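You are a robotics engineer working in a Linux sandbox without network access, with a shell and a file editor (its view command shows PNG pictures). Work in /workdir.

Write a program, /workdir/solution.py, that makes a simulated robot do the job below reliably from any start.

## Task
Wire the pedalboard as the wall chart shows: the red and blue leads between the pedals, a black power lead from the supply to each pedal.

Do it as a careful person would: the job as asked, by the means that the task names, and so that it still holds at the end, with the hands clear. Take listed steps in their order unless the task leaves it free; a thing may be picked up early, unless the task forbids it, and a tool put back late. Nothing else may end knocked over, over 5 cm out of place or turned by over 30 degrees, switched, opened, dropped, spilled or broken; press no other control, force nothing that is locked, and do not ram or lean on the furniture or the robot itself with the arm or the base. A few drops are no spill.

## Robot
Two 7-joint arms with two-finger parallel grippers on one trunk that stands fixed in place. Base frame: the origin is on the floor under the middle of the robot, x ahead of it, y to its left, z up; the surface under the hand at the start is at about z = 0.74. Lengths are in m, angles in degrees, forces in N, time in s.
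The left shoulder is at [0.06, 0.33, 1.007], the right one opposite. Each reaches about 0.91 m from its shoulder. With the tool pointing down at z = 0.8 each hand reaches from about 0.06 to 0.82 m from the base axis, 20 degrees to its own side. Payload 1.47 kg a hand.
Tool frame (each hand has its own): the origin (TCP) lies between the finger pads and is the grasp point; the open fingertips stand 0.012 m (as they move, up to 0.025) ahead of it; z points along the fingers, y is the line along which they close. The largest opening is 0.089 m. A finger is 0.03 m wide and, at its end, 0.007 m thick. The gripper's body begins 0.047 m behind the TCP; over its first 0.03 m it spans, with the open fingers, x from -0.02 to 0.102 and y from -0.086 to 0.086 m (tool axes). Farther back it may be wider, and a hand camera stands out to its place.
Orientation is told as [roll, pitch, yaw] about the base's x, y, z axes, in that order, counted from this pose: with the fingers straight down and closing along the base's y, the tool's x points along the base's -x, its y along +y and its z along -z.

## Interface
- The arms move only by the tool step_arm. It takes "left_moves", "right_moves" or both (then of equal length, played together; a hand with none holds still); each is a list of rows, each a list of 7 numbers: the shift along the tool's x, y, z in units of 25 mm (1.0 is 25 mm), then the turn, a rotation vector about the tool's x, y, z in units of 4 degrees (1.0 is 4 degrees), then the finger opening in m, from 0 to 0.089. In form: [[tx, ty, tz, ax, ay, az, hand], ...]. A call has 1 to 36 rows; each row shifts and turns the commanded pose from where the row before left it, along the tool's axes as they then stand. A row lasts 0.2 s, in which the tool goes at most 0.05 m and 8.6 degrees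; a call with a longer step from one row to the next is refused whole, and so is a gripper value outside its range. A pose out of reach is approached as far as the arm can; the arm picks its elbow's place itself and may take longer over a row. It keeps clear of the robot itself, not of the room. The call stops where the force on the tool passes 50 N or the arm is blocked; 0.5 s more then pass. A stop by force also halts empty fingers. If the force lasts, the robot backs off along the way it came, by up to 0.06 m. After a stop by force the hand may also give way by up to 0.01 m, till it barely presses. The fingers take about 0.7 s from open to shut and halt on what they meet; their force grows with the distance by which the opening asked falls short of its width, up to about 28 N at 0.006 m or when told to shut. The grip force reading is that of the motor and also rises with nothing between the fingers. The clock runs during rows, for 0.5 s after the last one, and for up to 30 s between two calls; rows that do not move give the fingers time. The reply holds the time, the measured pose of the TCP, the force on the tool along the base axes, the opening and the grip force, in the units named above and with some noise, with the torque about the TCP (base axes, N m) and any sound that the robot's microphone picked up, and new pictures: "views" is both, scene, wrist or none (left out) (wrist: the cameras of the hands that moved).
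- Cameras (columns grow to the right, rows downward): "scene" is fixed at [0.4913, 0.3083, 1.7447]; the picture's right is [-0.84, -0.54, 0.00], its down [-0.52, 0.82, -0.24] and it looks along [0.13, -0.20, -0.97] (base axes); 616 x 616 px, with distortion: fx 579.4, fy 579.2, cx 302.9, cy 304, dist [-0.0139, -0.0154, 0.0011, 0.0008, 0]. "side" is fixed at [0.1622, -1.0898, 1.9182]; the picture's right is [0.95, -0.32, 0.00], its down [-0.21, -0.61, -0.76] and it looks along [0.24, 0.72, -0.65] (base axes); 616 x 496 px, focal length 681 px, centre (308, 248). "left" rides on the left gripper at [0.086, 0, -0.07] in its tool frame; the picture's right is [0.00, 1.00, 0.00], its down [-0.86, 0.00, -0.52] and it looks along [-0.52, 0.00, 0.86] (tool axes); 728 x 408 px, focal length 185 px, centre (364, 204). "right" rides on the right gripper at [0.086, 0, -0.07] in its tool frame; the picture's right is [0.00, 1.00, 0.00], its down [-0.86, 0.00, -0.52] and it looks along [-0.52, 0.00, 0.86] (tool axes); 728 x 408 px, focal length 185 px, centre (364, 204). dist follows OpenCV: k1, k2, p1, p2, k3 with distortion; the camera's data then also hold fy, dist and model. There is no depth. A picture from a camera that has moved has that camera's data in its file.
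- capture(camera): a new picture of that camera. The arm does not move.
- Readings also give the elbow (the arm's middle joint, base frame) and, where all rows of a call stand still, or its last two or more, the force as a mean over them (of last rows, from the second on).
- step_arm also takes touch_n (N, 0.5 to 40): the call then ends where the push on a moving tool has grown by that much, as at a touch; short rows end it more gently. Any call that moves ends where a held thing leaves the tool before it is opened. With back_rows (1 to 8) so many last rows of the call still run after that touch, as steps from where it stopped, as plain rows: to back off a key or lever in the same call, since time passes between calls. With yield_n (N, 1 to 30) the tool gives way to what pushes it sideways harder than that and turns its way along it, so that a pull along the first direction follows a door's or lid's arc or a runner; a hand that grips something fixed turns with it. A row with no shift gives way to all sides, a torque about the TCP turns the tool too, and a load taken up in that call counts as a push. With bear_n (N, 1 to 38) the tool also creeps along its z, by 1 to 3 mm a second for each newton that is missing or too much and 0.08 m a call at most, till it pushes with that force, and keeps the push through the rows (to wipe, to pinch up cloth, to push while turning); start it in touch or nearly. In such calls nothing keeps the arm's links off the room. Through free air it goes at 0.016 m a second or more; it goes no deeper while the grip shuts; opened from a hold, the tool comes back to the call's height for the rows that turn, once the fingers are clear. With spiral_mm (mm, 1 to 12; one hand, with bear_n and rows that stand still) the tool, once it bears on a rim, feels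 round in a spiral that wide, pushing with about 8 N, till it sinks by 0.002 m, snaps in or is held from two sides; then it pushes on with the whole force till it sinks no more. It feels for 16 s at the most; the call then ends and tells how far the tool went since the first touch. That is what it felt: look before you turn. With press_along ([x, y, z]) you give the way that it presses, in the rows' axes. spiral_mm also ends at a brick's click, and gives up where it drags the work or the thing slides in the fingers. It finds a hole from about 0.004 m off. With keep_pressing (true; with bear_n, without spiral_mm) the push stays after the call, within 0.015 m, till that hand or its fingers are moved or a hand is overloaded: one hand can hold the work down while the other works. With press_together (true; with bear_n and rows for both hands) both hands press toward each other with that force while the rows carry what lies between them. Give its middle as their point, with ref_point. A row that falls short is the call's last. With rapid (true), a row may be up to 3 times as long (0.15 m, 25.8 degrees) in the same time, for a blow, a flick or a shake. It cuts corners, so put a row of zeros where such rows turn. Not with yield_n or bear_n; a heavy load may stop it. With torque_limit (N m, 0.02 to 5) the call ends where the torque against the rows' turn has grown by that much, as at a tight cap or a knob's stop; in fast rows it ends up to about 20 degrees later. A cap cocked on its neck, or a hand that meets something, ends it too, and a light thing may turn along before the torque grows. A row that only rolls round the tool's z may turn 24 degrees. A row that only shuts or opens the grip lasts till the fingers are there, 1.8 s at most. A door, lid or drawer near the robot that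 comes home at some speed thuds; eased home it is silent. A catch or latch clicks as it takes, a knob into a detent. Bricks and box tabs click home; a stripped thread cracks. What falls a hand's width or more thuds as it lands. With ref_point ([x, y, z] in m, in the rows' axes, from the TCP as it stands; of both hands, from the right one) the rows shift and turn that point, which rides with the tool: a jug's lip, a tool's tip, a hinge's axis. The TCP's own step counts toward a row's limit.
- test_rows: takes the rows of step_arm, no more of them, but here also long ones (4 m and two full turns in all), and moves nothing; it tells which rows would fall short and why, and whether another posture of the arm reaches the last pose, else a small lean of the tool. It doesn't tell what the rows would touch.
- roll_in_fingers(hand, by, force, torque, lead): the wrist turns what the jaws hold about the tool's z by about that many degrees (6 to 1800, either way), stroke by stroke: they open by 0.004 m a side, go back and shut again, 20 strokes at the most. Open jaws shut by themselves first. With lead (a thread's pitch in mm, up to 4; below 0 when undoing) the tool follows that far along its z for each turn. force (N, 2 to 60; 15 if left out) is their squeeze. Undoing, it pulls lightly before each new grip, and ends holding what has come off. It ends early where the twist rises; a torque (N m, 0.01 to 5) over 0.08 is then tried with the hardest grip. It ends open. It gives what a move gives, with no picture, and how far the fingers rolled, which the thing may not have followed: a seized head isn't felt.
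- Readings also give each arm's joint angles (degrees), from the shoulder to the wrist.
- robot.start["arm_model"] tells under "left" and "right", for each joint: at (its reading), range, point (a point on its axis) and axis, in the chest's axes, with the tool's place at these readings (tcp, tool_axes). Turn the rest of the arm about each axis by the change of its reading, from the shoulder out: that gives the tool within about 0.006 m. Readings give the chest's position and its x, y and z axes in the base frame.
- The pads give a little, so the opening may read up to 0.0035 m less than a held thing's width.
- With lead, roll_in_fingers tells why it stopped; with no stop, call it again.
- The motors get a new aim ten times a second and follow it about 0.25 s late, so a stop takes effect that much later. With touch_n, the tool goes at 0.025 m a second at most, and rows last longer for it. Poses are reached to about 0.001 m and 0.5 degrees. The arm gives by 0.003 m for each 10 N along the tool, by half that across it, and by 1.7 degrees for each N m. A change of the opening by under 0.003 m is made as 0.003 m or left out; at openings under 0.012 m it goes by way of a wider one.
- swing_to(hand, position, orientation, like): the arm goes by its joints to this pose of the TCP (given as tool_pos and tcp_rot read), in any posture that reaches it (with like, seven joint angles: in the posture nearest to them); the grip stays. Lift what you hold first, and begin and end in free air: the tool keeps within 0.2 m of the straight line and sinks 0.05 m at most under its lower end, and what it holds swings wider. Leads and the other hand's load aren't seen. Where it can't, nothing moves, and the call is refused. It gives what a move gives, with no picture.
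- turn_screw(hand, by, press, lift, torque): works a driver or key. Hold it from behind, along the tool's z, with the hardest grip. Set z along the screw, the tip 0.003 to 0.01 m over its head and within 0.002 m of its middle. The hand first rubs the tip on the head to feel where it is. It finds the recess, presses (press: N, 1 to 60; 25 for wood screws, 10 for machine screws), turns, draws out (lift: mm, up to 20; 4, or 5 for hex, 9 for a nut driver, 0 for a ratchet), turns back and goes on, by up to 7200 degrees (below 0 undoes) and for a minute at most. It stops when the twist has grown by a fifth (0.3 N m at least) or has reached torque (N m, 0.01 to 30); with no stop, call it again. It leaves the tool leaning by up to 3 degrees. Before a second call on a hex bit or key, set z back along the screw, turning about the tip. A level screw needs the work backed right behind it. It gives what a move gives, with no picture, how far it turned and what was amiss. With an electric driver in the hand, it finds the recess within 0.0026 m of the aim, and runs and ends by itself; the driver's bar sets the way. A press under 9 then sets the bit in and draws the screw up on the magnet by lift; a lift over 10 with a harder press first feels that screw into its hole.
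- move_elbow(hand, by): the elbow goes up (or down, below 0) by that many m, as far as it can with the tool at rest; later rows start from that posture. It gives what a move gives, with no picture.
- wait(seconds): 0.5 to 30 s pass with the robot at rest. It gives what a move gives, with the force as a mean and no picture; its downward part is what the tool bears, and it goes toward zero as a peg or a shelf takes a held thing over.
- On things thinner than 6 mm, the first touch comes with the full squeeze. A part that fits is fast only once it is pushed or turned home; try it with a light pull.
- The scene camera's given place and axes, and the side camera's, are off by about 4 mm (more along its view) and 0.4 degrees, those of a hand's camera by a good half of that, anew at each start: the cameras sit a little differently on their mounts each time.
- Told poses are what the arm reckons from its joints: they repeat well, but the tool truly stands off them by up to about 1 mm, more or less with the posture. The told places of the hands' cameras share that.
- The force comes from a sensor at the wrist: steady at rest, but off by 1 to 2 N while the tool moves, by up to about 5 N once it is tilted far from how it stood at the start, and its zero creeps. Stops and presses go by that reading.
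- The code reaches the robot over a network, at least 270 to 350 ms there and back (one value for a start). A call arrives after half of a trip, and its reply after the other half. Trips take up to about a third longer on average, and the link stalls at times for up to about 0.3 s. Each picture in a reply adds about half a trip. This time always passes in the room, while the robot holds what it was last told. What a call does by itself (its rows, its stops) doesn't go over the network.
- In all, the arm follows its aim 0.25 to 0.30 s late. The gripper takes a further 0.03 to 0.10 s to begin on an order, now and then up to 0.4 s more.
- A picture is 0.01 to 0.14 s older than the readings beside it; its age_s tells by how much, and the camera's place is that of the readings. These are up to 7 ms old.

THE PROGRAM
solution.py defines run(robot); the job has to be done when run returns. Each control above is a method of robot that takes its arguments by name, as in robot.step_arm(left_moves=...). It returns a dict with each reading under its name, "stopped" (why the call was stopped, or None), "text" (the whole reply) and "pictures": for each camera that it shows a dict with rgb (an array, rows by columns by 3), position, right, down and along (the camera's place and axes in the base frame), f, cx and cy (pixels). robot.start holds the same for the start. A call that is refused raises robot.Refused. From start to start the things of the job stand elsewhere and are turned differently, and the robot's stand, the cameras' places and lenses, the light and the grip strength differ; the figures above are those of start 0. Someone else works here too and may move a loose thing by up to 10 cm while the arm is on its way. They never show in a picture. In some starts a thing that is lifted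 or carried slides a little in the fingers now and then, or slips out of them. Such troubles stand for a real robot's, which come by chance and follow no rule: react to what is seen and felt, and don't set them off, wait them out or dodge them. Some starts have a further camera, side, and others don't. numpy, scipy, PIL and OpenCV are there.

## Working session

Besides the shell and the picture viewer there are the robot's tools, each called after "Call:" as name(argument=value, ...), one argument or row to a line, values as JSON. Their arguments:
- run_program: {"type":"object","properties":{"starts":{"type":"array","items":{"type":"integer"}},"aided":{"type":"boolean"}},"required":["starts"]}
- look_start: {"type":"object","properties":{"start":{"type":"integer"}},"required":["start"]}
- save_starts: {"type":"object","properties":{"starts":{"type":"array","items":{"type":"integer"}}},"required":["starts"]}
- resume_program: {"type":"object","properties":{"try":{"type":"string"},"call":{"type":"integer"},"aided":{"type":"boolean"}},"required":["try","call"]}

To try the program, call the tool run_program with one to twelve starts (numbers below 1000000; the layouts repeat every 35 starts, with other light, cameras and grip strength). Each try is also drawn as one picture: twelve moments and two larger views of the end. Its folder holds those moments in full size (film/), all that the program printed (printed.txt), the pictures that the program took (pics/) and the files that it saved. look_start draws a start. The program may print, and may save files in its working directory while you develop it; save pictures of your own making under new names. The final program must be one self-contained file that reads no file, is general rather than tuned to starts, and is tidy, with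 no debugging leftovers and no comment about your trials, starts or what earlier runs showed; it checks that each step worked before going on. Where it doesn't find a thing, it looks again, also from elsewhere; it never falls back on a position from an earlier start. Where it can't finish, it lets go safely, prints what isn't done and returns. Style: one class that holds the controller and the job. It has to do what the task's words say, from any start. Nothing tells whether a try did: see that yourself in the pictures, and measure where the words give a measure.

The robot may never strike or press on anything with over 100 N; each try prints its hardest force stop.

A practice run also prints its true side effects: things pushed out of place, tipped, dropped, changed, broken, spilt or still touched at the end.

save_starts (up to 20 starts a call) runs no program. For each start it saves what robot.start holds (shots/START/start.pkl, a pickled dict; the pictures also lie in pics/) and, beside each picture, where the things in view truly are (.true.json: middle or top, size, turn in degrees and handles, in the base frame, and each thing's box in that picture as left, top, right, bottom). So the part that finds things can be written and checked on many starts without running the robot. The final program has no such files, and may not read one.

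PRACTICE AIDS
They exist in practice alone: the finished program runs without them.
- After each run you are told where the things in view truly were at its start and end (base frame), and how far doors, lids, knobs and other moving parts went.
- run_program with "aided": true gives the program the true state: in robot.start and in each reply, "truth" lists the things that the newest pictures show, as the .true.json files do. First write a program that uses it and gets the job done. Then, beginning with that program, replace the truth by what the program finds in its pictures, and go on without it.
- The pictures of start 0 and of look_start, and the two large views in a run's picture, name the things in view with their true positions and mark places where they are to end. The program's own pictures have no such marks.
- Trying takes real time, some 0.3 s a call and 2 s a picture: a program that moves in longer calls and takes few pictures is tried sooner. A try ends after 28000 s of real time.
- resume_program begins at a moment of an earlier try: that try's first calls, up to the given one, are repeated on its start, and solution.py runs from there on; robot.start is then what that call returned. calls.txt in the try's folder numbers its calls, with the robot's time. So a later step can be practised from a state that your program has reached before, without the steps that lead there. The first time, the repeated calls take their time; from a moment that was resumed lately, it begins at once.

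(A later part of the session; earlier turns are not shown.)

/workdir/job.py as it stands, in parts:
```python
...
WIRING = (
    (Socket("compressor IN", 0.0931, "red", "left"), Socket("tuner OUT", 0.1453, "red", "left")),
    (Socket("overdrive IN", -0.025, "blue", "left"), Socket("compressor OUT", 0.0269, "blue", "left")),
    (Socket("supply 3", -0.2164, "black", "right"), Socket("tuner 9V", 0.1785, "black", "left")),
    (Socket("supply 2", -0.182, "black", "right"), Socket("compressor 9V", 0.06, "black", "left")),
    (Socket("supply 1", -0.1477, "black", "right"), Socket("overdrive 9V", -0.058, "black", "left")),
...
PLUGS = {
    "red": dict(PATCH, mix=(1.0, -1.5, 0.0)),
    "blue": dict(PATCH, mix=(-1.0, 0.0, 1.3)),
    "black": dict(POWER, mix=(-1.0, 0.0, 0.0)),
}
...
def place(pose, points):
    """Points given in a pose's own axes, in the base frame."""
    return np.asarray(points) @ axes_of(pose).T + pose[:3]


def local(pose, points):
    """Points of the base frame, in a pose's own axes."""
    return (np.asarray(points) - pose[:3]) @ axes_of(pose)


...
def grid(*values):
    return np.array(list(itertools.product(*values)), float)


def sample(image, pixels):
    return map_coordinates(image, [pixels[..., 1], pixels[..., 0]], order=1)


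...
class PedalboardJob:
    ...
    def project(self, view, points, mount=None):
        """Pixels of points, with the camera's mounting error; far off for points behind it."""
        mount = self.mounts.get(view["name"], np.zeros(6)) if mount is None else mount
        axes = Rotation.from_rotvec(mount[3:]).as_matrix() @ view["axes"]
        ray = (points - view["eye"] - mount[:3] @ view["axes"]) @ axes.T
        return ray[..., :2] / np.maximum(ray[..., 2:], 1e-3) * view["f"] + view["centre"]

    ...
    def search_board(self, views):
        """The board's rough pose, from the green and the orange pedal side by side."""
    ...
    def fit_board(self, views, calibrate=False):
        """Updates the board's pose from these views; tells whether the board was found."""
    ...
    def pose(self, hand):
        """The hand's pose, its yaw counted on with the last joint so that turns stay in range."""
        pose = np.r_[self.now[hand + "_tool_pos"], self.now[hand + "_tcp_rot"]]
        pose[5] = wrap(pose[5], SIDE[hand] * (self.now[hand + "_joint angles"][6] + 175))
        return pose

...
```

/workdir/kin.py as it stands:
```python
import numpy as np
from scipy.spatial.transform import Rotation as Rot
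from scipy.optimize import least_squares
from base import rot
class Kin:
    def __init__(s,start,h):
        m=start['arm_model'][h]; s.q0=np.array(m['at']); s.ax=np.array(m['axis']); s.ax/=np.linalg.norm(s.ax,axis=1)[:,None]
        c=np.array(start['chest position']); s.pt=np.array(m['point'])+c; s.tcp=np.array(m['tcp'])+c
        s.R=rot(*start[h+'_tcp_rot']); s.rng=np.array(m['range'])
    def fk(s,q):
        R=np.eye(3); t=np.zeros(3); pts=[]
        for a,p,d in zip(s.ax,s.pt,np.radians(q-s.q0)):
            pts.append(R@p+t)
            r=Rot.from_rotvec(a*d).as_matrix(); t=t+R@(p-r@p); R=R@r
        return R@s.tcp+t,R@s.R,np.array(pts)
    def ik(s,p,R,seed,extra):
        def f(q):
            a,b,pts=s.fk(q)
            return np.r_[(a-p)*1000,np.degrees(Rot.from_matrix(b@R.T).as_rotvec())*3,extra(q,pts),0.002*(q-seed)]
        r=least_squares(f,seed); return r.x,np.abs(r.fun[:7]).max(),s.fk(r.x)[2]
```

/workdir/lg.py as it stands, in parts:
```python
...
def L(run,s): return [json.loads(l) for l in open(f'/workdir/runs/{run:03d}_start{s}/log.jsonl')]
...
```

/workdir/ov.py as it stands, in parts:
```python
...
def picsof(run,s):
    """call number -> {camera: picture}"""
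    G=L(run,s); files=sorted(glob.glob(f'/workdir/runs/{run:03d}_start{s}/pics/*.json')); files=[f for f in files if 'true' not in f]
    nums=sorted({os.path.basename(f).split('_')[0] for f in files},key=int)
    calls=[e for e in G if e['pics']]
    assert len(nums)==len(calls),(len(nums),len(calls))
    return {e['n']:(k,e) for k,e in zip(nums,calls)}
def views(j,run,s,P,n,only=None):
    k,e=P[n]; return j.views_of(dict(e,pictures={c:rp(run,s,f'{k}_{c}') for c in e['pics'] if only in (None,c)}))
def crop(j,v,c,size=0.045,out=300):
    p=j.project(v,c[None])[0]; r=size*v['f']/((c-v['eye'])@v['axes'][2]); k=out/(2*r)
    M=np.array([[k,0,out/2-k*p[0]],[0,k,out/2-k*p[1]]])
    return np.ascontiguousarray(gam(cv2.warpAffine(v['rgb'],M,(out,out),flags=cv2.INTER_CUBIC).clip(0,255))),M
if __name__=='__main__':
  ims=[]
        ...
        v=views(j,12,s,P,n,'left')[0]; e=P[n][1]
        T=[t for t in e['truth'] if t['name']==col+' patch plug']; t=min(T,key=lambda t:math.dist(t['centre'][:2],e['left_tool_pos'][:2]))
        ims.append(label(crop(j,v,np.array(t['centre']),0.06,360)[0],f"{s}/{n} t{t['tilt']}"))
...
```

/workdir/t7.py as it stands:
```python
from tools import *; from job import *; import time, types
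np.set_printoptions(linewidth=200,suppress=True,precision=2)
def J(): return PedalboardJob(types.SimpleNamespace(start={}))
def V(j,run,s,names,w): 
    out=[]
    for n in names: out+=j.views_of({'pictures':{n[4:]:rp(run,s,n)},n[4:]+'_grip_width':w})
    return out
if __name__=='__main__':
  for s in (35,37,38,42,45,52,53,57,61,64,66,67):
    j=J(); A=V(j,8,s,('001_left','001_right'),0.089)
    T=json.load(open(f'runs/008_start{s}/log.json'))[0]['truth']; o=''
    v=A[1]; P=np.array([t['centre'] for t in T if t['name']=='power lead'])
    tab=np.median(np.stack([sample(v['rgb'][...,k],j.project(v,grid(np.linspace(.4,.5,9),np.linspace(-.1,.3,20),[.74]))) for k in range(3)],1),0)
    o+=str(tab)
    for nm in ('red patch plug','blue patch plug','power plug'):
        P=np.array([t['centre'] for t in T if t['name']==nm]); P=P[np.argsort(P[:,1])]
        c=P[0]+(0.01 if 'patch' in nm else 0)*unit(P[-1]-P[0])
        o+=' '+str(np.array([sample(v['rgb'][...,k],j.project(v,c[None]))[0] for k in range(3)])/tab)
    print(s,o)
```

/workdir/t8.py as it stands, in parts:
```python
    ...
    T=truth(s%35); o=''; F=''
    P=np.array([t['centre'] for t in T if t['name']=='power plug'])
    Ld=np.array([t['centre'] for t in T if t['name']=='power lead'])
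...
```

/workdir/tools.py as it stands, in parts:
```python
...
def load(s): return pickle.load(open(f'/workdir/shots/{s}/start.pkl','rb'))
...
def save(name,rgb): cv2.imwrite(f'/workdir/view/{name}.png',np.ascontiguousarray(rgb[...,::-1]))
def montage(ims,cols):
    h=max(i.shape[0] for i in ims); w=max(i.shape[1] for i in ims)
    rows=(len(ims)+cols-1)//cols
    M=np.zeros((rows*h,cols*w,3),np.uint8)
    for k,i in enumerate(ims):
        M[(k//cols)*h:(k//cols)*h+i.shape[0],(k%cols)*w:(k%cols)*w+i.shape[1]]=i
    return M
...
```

```bash
cd /workdir && cat > t12.py <<'E'
from lg import *; from base import rot
from scipy.spatial.transform import Rotation as Rot
np.set_printoptions(suppress=True,precision=1)
G=L(12,13); h='left'
def meas(e): return np.array(e[h+'_tool_pos']),rot(*e[h+'_tcp_rot'])
p,R=meas(G[0])
for e in G[1:60]:
    if e['call']=='swing_to' and e['args']['hand']==h: p,R=np.array(e['args']['position']),rot(*e['args']['orientation'])
    rows=e['args'].get(h+'_moves',[])
    for r in rows:
        p=p+R@np.array(r[:3])*0.025; R=R@Rot.from_rotvec(np.radians(np.array(r[3:6])*4)).as_matrix()
    a,B=meas(e)
    print(e['n'],len(rows),(a-p)*1e3,np.degrees(Rot.from_matrix(B@R.T).as_rotvec()),'J7 %d'%e['left_joint angles'][6],np.round(e[h+'_wrist_force']),'STOP' if e['stopped'] else '')
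    if e['stopped']: p,R=a,B
E
python t12.py | head -44
```

```text
1 6 [ 0.4  1.1 -0.1] [-0.1  0.  -0.1] J7 132 [-0. -0.  0.] 
2 0 [-0.2  0.6  0. ] [0.3 0.  0.1] J7 -13 [-0.  0. -1.] 
3 0 [ 0.5 -0.2 -0.2] [0.3 0.  0.1] J7 -13 [-0.  0. -1.] 
4 1 [-0.  -0.2 -0.3] [-0.2  0.1  0.1] J7 -14 [-0.  0. -1.] 
5 24 [ 0.1  0.6 -0.4] [-0.  -0.2  0. ] J7 -137 [0. 0. 0.] 
6 1 [ 0.8  0.3 -0.3] [-0.2 -0.1 -0. ] J7 -136 [-0. -0.  0.] 
7 0 [-0.3  0.1 -0.6] [0.1 0.  0.1] J7 -162 [0. 0. 1.] 
8 8 [-0.5  0.4  0.4] [0.1 0.  0.1] J7 -139 [ 0. -0. -0.] 
9 5 [-0.4  0.2 -0. ] [ 0.1  0.1 -0.1] J7 -141 [-0. -0. -0.] 
10 8 [ 0.2 -0.2  0.1] [ 0.1  0.2 -0.2] J7 -142 [0. 0. 0.] 
11 1 [ 0.2 -0.4  0.2] [0.1 0.2 0.3] J7 -141 [ 0. -0.  0.] 
12 20 [ 0.2 -0.9  0.6] [-0.1 -0.2 -0.1] J7 -175 [-0. -0. -0.] 
13 4 [ 0.5 -0.4  0.5] [-0.2  0.  -0.1] J7 -175 [0. 0. 0.] 
14 5 [ 0.6 -0.1  0.5] [ 0.  -0.2 -0. ] J7 -175 [-0.  0.  0.] 
15 5 [-2.  -1.2  0.6] [-0.1  0.  -0.2] J7 -176 [-6. -2.  2.] 
16 2 [-3.6 -1.2  0.4] [ 0.   0.3 -0.3] J7 -175 [-9. -2.  4.] 
17 1 [-4.  -1.1  0.3] [-0.1  0.2 -0.3] J7 -175 [-10.  -2.   4.] 
18 1 [-3.3 -1.3  0.3] [-0.1  0.2 -0.2] J7 -175 [-10.  -2.   4.] 
19 1 [ 0.5 -1.2  0.2] [-0.1  0.  -0.3] J7 -175 [-1. -3. -0.] 
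20 1 [0.6 0.3 0.1] [-0.1  0.   0.2] J7 -175 [-0.  0. -0.] 
21 4 [-0.  -0.3  0.2] [-0.1 -0.1  0.2] J7 -173 [-0.  0. -0.] 
22 8 [ 0.3 -0.2  0.7] [-0.1 -0.3 -0.3] J7 -156 [ 0. -0.  0.] 
23 0 [-0.2 -0.2 -0.3] [0.2 0.  0.1] J7 -161 [-0.  0.  0.] 
24 12 [ 0.1 -0.2  0.3] [ 0.1  0.1 -0.1] J7 -36 [-0.  0.  0.] 
25 10 [0.3 0.1 0.3] [ 0.2 -0.   0.1] J7 24 [-0. -0. -0.] 
26 5 [-0.   0.3  0.2] [ 0.1 -0.   0.1] J7 23 [-0.  0.  0.] 
27 8 [-0.2  0.5  2.3] [-0.1 -0.2  0. ] J7 19 [-1.  0.  1.] STOP
28 1 [0.  0.1 0.1] [0.1 0.  0.1] J7 19 [-0.  0.  0.] 
29 30 [ 0.4 -1.  -0.2] [-0.   0.2  0. ] J7 -175 [-0.  0. -0.] 
30 4 [-0.1 -0.8 -0.7] [0.1 0.2 0.1] J7 -175 [-0.  0. -0.] 
31 6 [-0.4 -0.6 -0.7] [0.2 0.2 0.2] J7 -175 [-0.  1. -0.] 
32 5 [-13.1  -1.1  -0.4] [0.2 0.5 0.1] J7 -175 [-1.  0.  0.] STOP
33 3 [-7.   1.9 -4.5] [0.1 0.9 0.2] J7 -175 [-11.   2.  -1.] 
34 1 [-7.6  2.  -3.2] [0.1 0.9 0.2] J7 -175 [-14.   2.   1.] 
35 1 [-7.4  1.9 -3.1] [0.1 0.7 0.2] J7 -175 [-15.   2.   2.] 
36 35 [4.1 1.  0.8] [-0.3 -1.   0.1] J7 22 [7. 1. 0.] 
37 9 [16.1  0.5 15.4] [-0.7 -3.   0.1] J7 22 [4. 1. 0.] STOP
38 1 [ 1.7 -0.5  0.3] [-0.1 -0.2  0.4] J7 22 [-0.  0. -0.] 
39 5 [-2.   0.6 -2. ] [-0.   0.4 -0.2] J7 22 [-0.  0. -0.] 
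40 21 [-0.3  0.  -2.6] [-0.   0.4 -0.2] J7 -147 [ 0. -0.  0.] 
41 0 [-0.2  0.3 -0.1] [ 0.1  0.  -0. ] J7 -152 [-0.  0.  0.] 
42 9 [ 0.4 -0.4 -0.5] [ 0.1 -0.   0.3] J7 -50 [-0.  0.  0.] 
43 10 [ 0.1  0.3 -0.6] [-0.  -0.1  0.1] J7 3 [-0.  0.  0.] 
44 4 [ 0.4 -0.1  0.2] [-0.1  0.   0.1] J7 -8 [ 0. -0.  0.] 
```

```bash
cd /workdir && cat > t13.py <<'E'
from ov import *
import pickle
np.set_printoptions(linewidth=200,suppress=True,precision=1)
def build():
    C=[]
    for s in (70,13,24,8):
        j=J(); P=picsof(12,s); ks=list(P)
        j.board=j.search_board(views(j,12,s,P,0)); j.fit_board(views(j,12,s,P,ks[1])+views(j,12,s,P,ks[2]),True)
        for l in open(f'runs/012_start{s}/notes.txt'):
            w=l.replace('[','').replace(']','').split()
            if w[2]=='socket': name=' '.join(w[3:])
            if w[2]=='fits':
                so=[x for p in WIRING for x in p if x.name==name][0]; n=int(w[0])
                flat=np.array(w[3:9],float)/[1e3,1e3,1e3,1,1,1]
                vs=[views(j,12,s,P,k,so.hand)[0] for k in (n-1,n)]
                T=[t for t in P[n][1]['truth'] if t['name']==(so.colour+' patch plug' if so.colour!='black' else 'power plug')]
                t=min(T,key=lambda t:math.dist(t['centre'],flat[:3]))
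                if math.dist(t['centre'],flat[:3])<0.025:
                    for v in vs: v['rgb']=v['rgb'].astype('u1'); v['free']=v['free'].astype('u1')
                    C.append((s,n,so.colour,flat,vs,t,dict(j.mounts)))
    pickle.dump(C,open('cases12.pkl','wb'))
def cases():
    for s,n,c,flat,vs,t,m in pickle.load(open('cases12.pkl','rb')):
        for v in vs: v['rgb']=v['rgb'].astype('f4'); v['free']=v['free'].astype('f4')
        j=J(); j.mounts=m; yield s,n,c,flat,vs,t,j
if __name__=='__main__':
    build(); print(len(list(cases())))
E
python t13.py; cat > t14.py <<'E'
from t13 import *
from scipy.optimize import least_squares
def fit(j,views,pose,colour,spread,power):
    radius,half=PLUGS[colour]['radius'],PLUGS[colour]['half']
    ring=np.radians(np.arange(0,360,15)); ends=[(half,radius),(-half,radius)]+([(-half-0.011,0.002)] if colour=='black' else [])
    hull=np.concatenate([np.c_[np.full(24,x),r*np.cos(ring),r*np.sin(ring)] for x,r in ends])
    def outside(view,pose,pixels):
        rim=j.project(view,place(pose,hull)); axis=rim[:24].mean(0)-rim[24:48].mean(0)
        ang=math.atan2(axis[1],axis[0])+np.radians(np.r_[np.arange(0,360,15),84,86,88,92,94,96,264,266,268,272,274,276]); n=np.stack([np.cos(ang),np.sin(ang)])
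        return (pixels@n-(rim@n).max(0)).max(1)
    data=[]
    for v in views:
        c=j.project(v,pose[None,:3])[0].round(); px=grid(np.arange(-40,41),np.arange(-40,41))+c
        d=outside(v,pose,px); px=px[(d<6)&(sample(v['free'],px)>0.99)]; d=outside(v,pose,px)
        r,g,b=(sample(v['rgb'][...,k],px) for k in range(3))
        far=d>3
        if colour=='black': val=-r
        else:
            a,o=(r,g) if colour=='red' else (b,r)
            val=(a-np.median(a[far]/(o[far]+1))*o)/(r+g+b+30)**power
        lo,hi=np.median(val[far]),np.median(val[d<-2])
        data.append((px,((val-lo)/(hi-lo)).clip(0,1)))
    sp=np.r_[spread,0.5]
    def f(x):
        p=pose+x[:6]*sp[:6]
        return np.concatenate([(1/(1+np.exp((outside(v,p,px)-x[6])/0.7))-val)/0.3 for v,(px,val) in zip(views,data)]+[x])
    r=least_squares(f,np.zeros(7),loss='soft_l1',diff_step=None,x_scale=1,max_nfev=30)
    return pose+r.x[:6]*sp[:6],r.x[6],np.sqrt(np.mean(r.fun**2))*0.3
for power in (0,0.5,1):
  E=[];o=''; t0=time.time()
  for s,n,c,flat,vs,t,j in cases():
    p,g,rms=fit(j,vs,flat,c,(.005,.005,.004,0,10,10),power)
    q,g2,rms2=fit(j,vs[1:],flat,c,(.005,.005,0,0,0,10),power)
    off=np.array([0.01 if c!='black' else -0.001,0,0])
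    e=-(local(p,t['centre'])-off)*1e3; e2=-(local(q,t['centre'])-off)*1e3; e0=-(local(flat,t['centre'])-off)*1e3
    E.append((c=='black',*e,p[4]-(90-t['tilt']),*e2[:2],*e0[:2],t['tilt']==90))
    if power==0.5: print(s,n,c,'old',e0[:2],'flat',e2[:2],'3d',e,'pitch %.1f/%d'%(p[4],90-t['tilt']),'g %.1f rms %.2f %.2f'%(g,rms,rms2))
  E=np.array(E); K=E[E[:,0]==0]; print(power,'patch 3d',K[:,1:5].mean(0),K[:,1:5].std(0),'flat',K[K[:,-1]==1,5:9].mean(0),K[K[:,-1]==1,5:9].std(0),time.time()-t0)
E
python t14.py
```

```text
43
0 patch 3d [ 1.7 -0.1  1.2  4.6] [0.9 1.3 1.5 3.9] flat [ 2.4  0.4  2.1 -0.5] [1.1 1.6 2.9 0.8] 4.8709657192230225
70 8 red old [ 5.8 -1.6] flat [ 2.7 -1.7] 3d [ 0.8 -1.9  0.5] pitch 5.3/0 g -0.6 rms 0.10 0.09
70 27 red old [ 0.  -1.1] flat [ 2.8 -1.4] 3d [ 2.4 -1.5  5.2] pitch -5.5/0 g -0.6 rms 0.38 0.11
70 32 red old [ 7.6 -1.4] flat [ 4.6 -0.8] 3d [ 1.8 -0.9 -0.3] pitch 4.4/2 g -0.5 rms 0.12 0.11
70 52 red old [ 3.9 -1.5] flat [ 4.2 -1.6] 3d [ 2.1 -1.6 -1.5] pitch 7.8/3 g -0.3 rms 0.13 0.11
70 72 red old [ 5.3 -2. ] flat [ 3.2 -1.8] 3d [ 1.6 -1.9 -0.6] pitch 6.1/4 g -0.6 rms 0.11 0.12
70 92 red old [ 5.5 -2.5] flat [ 3.7 -2.5] 3d [ 1.3 -2.6  0.1] pitch 3.6/2 g -0.4 rms 0.13 0.12
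70 106 red old [ 0.2 -1.5] flat [ 3.7 -1.2] 3d [ 0.8 -1.3 -0. ] pitch 1.9/2 g -0.4 rms 0.13 0.12
70 123 blue old [ 1.3 -0.1] flat [2.7 0.7] 3d [1.  0.5 1.7] pitch 3.6/0 g -0.7 rms 0.10 0.10
70 138 blue old [5.6 1. ] flat [ 5.7 -0.3] 3d [ 2.1 -0.3  1. ] pitch 15.8/8 g -1.0 rms 0.10 0.10
70 141 blue old [ 5.7 -1.4] flat [6.4 0.2] 3d [1.8 0.1 1.6] pitch 14.4/8 g -1.1 rms 0.11 0.12
70 144 blue old [ 4.2 -1.5] flat [4.7 0.1] 3d [1.7 0.2 1.4] pitch 12.0/8 g -1.0 rms 0.11 0.12
70 147 blue old [-0. -0.] flat [5.2 0.6] 3d [1.7 0.8 2.3] pitch 8.3/8 g -0.6 rms 0.17 0.22
70 165 black old [-1.8 -4.1] flat [ 0.8 -4. ] 3d [ 1.8 -4.  -2.4] pitch 1.7/0 g 0.4 rms 0.24 0.22
70 180 black old [-1.2 -1.1] flat [-2.9 -1.3] 3d [-0.2 -1.3 -2.9] pitch 0.1/0 g 0.6 rms 0.18 0.16
13 25 red old [ 5.2 -0.1] flat [ 4.3 -0.7] 3d [ 1.1 -0.9 -0.3] pitch 12.5/9 g -0.9 rms 0.12 0.13
13 43 red old [ 1.6 -0.2] flat [6.1 0. ] 3d [ 2.7 -0.1 -0.9] pitch 16.7/10 g -0.5 rms 0.14 0.16
13 62 red old [ 3.7 -1.1] flat [ 5.3 -0.5] 3d [ 2.1 -0.6  0.6] pitch 5.5/4 g -0.6 rms 0.13 0.10
13 66 red old [ 6.1 -1. ] flat [ 5.1 -0.1] 3d [ 1.8 -0.3  0.6] pitch 7.0/4 g -0.6 rms 0.13 0.09
13 69 blue old [ 5.1 -0.4] flat [2.4 0.4] 3d [1.2 0.6 0.6] pitch 7.4/0 g -0.5 rms 0.13 0.10
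13 87 blue old [4.7 0.2] flat [1.6 1.3] 3d [-0.3  1.5 -0.1] pitch 5.4/0 g -0.6 rms 0.19 0.15
13 104 blue old [ 7.  -0.2] flat [ 7.2 -0.7] 3d [ 2.7 -1.   1.2] pitch 16.9/10 g -0.8 rms 0.12 0.14
13 108 blue old [ 7.5 -0.2] flat [ 7.7 -0.7] 3d [ 2.4 -1.   1. ] pitch 16.1/10 g -0.8 rms 0.12 0.14
13 111 blue old [ 6.8 -0.3] flat [ 7.3 -0.7] 3d [ 2.7 -1.   0.7] pitch 16.0/10 g -0.8 rms 0.12 0.13
13 135 black old [-1.1  1.4] flat [-1.1  1.8] 3d [ 0.8  1.7 -0.9] pitch 5.3/0 g 0.8 rms 0.22 0.19
13 162 black old [-1.8  2. ] flat [-2.7  3.1] 3d [-0.8  3.3 -6.3] pitch -3.8/0 g 1.2 rms 0.21 0.21
24 24 red old [5.4 0.7] flat [4.4 0.5] 3d [ 1.7  0.5 -0.3] pitch 12.4/8 g -0.5 rms 0.14 0.16
24 41 red old [10.1  1.2] flat [4.6 1.3] 3d [ 2.   1.1 -0.9] pitch 15.3/11 g -0.5 rms 0.13 0.17
24 45 red old [3.4 1.4] flat [4.4 1.5] 3d [ 1.8  1.4 -0.7] pitch 14.9/11 g -0.5 rms 0.14 0.18
24 69 blue old [-2.7  0.7] flat [0.  1.4] 3d [-0.9  1.2 -0.1] pitch 4.5/0 g -0.6 rms 0.13 0.14
24 84 blue old [ 0.9 -0.6] flat [5.2 0. ] 3d [2.1 0.  0.1] pitch 13.8/8 g -0.7 rms 0.13 0.15
24 110 black old [-0.8 -2.2] flat [-0.8 -2.5] 3d [ 0.5 -2.5 -2.3] pitch -2.1/0 g 1.0 rms 0.22 0.21
24 128 black old [ 0.  -2.1] flat [-0.2 -2.6] 3d [ 0.7 -2.7 -2.5] pitch -1.9/0 g 0.9 rms 0.22 0.20
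24 158 black old [-0.5 -2.1] flat [-0.7 -2.7] 3d [ 0.4 -2.7 -2. ] pitch -1.0/0 g 0.9 rms 0.21 0.20
24 185 black old [-0.5 -2.6] flat [-0.5 -3. ] 3d [ 1.1 -3.2 -2.5] pitch 1.3/0 g 1.0 rms 0.22 0.20
24 199 black old [-21.6  -8.4] flat [  4.8 -19.3] 3d [-16.3 -29.7  23. ] pitch -8.2/0 g 4.2 rms 0.34 0.24
8 41 blue old [ 0.3 -1.2] flat [ 2.2 -0.3] 3d [ 0.9 -0.5  0.6] pitch 6.1/0 g -0.6 rms 0.15 0.19
8 57 black old [-3.6 -1.2] flat [-0.9  1.4] 3d [-0.4  0.6 -5.7] pitch 3.0/0 g 1.2 rms 0.23 0.24
8 73 black old [-0.  -0.1] flat [ 7.2 -1.7] 3d [ 6.3 -2.1 -5.2] pitch 8.4/0 g 1.6 rms 0.27 0.25
8 89 black old [-2.3 -0.2] flat [-5.7  1.2] 3d [-3.   1.2 -6. ] pitch 3.4/0 g 1.6 rms 0.22 0.19
8 95 black old [-2.4 -0.8] flat [-5.5 -0.2] 3d [-3.1 -0.  -4.9] pitch 3.9/0 g 1.9 rms 0.22 0.20
8 101 black old [-2.5 -1.2] flat [-4.8 -1.1] 3d [-1.5 -0.4 -5.1] pitch -1.0/0 g 1.6 rms 0.23 0.22
8 107 black old [-2.6 -1.1] flat [-3.8 -0.8] 3d [-2.  -0.5 -3.9] pitch 2.4/0 g 1.2 rms 0.23 0.23
8 129 black old [-2.4 -2.6] flat [-5.  -2.9] 3d [-3.3 -2.9 -3.6] pitch -3.6/0 g 1.5 rms 0.18 0.18
0.5 patch 3d [ 1.6 -0.3  0.5  4. ] [0.8 1.1 1.3 2.8] flat [ 2.1  0.   2.1 -0.5] [0.9 1.1 2.9 0.8] 4.532784938812256
1 patch 3d [ 1.4 -0.5 -0.   3.3] [0.8 0.9 1.3 2.8] flat [ 1.8 -0.2  2.1 -0.5] [0.9 0.8 2.9 0.8] 4.264981508255005
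```

```bash
cd /workdir && cat > t14.py <<'E'
from t13 import *
from scipy.optimize import least_squares
import sys
def fit(j,views,pose,colour,spread,power,lenfree,excl,dbg=None):
    radius,half=PLUGS[colour]['radius'],PLUGS[colour]['half']
    ring=np.radians(np.arange(0,360,15))
    def body(a,b,ra,rb): return np.concatenate([np.c_[np.full(24,x),r*np.cos(ring),r*np.sin(ring)] for x,r in ((a,ra),(b,rb))])
    def outside(view,pose,pixels,hull):
        rim=j.project(view,place(pose,hull)); axis=rim[:24].mean(0)-rim[24:48].mean(0)
        ang=math.atan2(axis[1],axis[0])+np.radians(np.r_[np.arange(0,360,15),84,86,88,92,94,96,264,266,268,272,274,276]); n=np.stack([np.cos(ang),np.sin(ang)])
        return (pixels@n-(rim@n).max(0)).max(1)
    start=pose; x=np.zeros(7+len(views)); sp=np.array(spread)
    H=body(half,-half,radius,radius)
    for it in range(2):
        data=[]
        for v in views:
            c=j.project(v,pose[None,:3])[0].round(); px=grid(np.arange(-40,41),np.arange(-40,41))+c
            d=outside(v,pose,px,H); ok=(d<6)&(sample(v['free'],px)>0.99)
            if excl and it:
                end=np.sign(local(pose,v['eye'])[0])
                ok&=outside(v,pose,px,body(end*half,end*(half+0.012),0.0035 if end>0 else 0.005,0.0035))>0.5
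            px=px[ok]; d=d[ok]
            r,g,b=(sample(v['rgb'][...,k],px) for k in range(3))
            far=d>3
            a,o=(r,g) if colour=='red' else (b,r)
            val=(a-np.median(a[far]/(o[far]+1))*o)/(r+g+b+30)**power
            lo,hi=np.median(val[far]),np.median(val[d<-2])
            data.append((px,((val-lo)/(hi-lo)).clip(0,1)))
        def f(x):
            p=start+x[:6]*sp
            return np.concatenate([(1/(1+np.exp((outside(v,p,px,H*[1+lenfree*s,1,1])-x[6])/0.7))-val)/0.3 for v,(px,val),s in zip(views,data,x[7:])]+[x])
        r=least_squares(f,x,loss='soft_l1',max_nfev=30); x=r.x; pose=start+x[:6]*sp
    if dbg is not None:
        for v,(px,val) in zip(views,data):
            im=np.zeros(v['rgb'].shape,'f4'); im[px[:,1].astype(int),px[:,0].astype(int)]=(val*200+40)[:,None]
            c,M=crop(j,dict(v,rgb=im),pose[:3],0.03,200); hull=cv2.convexHull((np.c_[j.project(v,place(pose,H)),np.ones(48)]@M.T).astype('i4')); cv2.polylines(c,[hull],True,(255,0,0)); dbg.append(c)
    return pose,x[6:],np.sqrt(np.mean(r.fun**2))*0.3
C=[c for c in cases() if c[2]!='black' and (c[0],c[1]) not in ((70,27),(70,147))]
for power,lenfree,excl in ((1,0,1),(1,0.2,0),(1,0.2,1),(0.5,0.2,1)):
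  E=[]; D=[]
  for s,n,c,flat,vs,t,j in C:
    p,g,rms=fit(j,vs,flat,c,(.005,.005,.004,0,10,10),power,lenfree,excl,D)
    e=-(local(p,t['centre'])-[0.01,0,0])*1e3
    E.append((*e,p[4]-(90-t['tilt']),g[0],*g[1:]*20))
  E=np.array(E); print(power,lenfree,excl,E.mean(0),E.std(0),E[:,3])
  if (power,lenfree,excl)==(1,0.2,1): save('a',montage(D[:32],8))
E
python t14.py
```

```text
1 0 1 [ 0.7 -0.4  0.1  0.1 -0.5  0.   0. ] [0.8 0.9 0.8 2.4 0.3 0.  0. ] [ 1.7 -2.3 -0.  -1.6 -2.3 -4.1  2.7  2.7  2.7  1.5 -2.1  3.2 -2.7 -1.5  5.6 -2.8 -0.1 -1.8 -2.1 -0.5 -0.  -0.1  2.5 -0.5  3.4]
1 0.2 0 [  1.3  -0.3   0.5  -1.2  -0.4  -2.2 -15.1] [0.8 0.9 0.9 1.9 0.2 3.  3.6] [ 1.8 -1.  -1.  -1.9 -2.5 -3.7 -0.2  0.7 -0.9 -2.3 -2.8  1.6 -2.7 -1.5  2.8 -1.3 -3.7 -4.1 -4.5 -1.5 -1.2 -1.   0.3 -2.4  1.8]
1 0.2 1 [ 1.3 -0.4  0.2 -1.  -0.4 -5.7 -7.6] [1.  0.9 1.  2.  0.3 3.9 4.9] [ 1.4 -1.4 -0.6 -1.4 -2.6 -3.6  0.2  0.3 -1.2 -2.3 -2.1  2.3 -2.5 -1.2  2.9 -0.6 -3.7 -3.7 -4.6 -1.1 -0.4 -0.1  1.  -1.7  2.6]
0.5 0.2 1 [ 1.4 -0.2  0.9 -0.8 -0.5 -5.7 -9.4] [1.1 1.  1.  2.  0.2 4.1 5.5] [ 0.6 -1.2  0.  -1.8 -2.4 -3.9 -0.7  1.3 -0.1 -2.7 -2.2  1.7 -1.8 -1.2  3.6  0.1 -3.6 -3.3 -4.1  0.  -0.2  0.2  0.4 -2.3  2.8]
```

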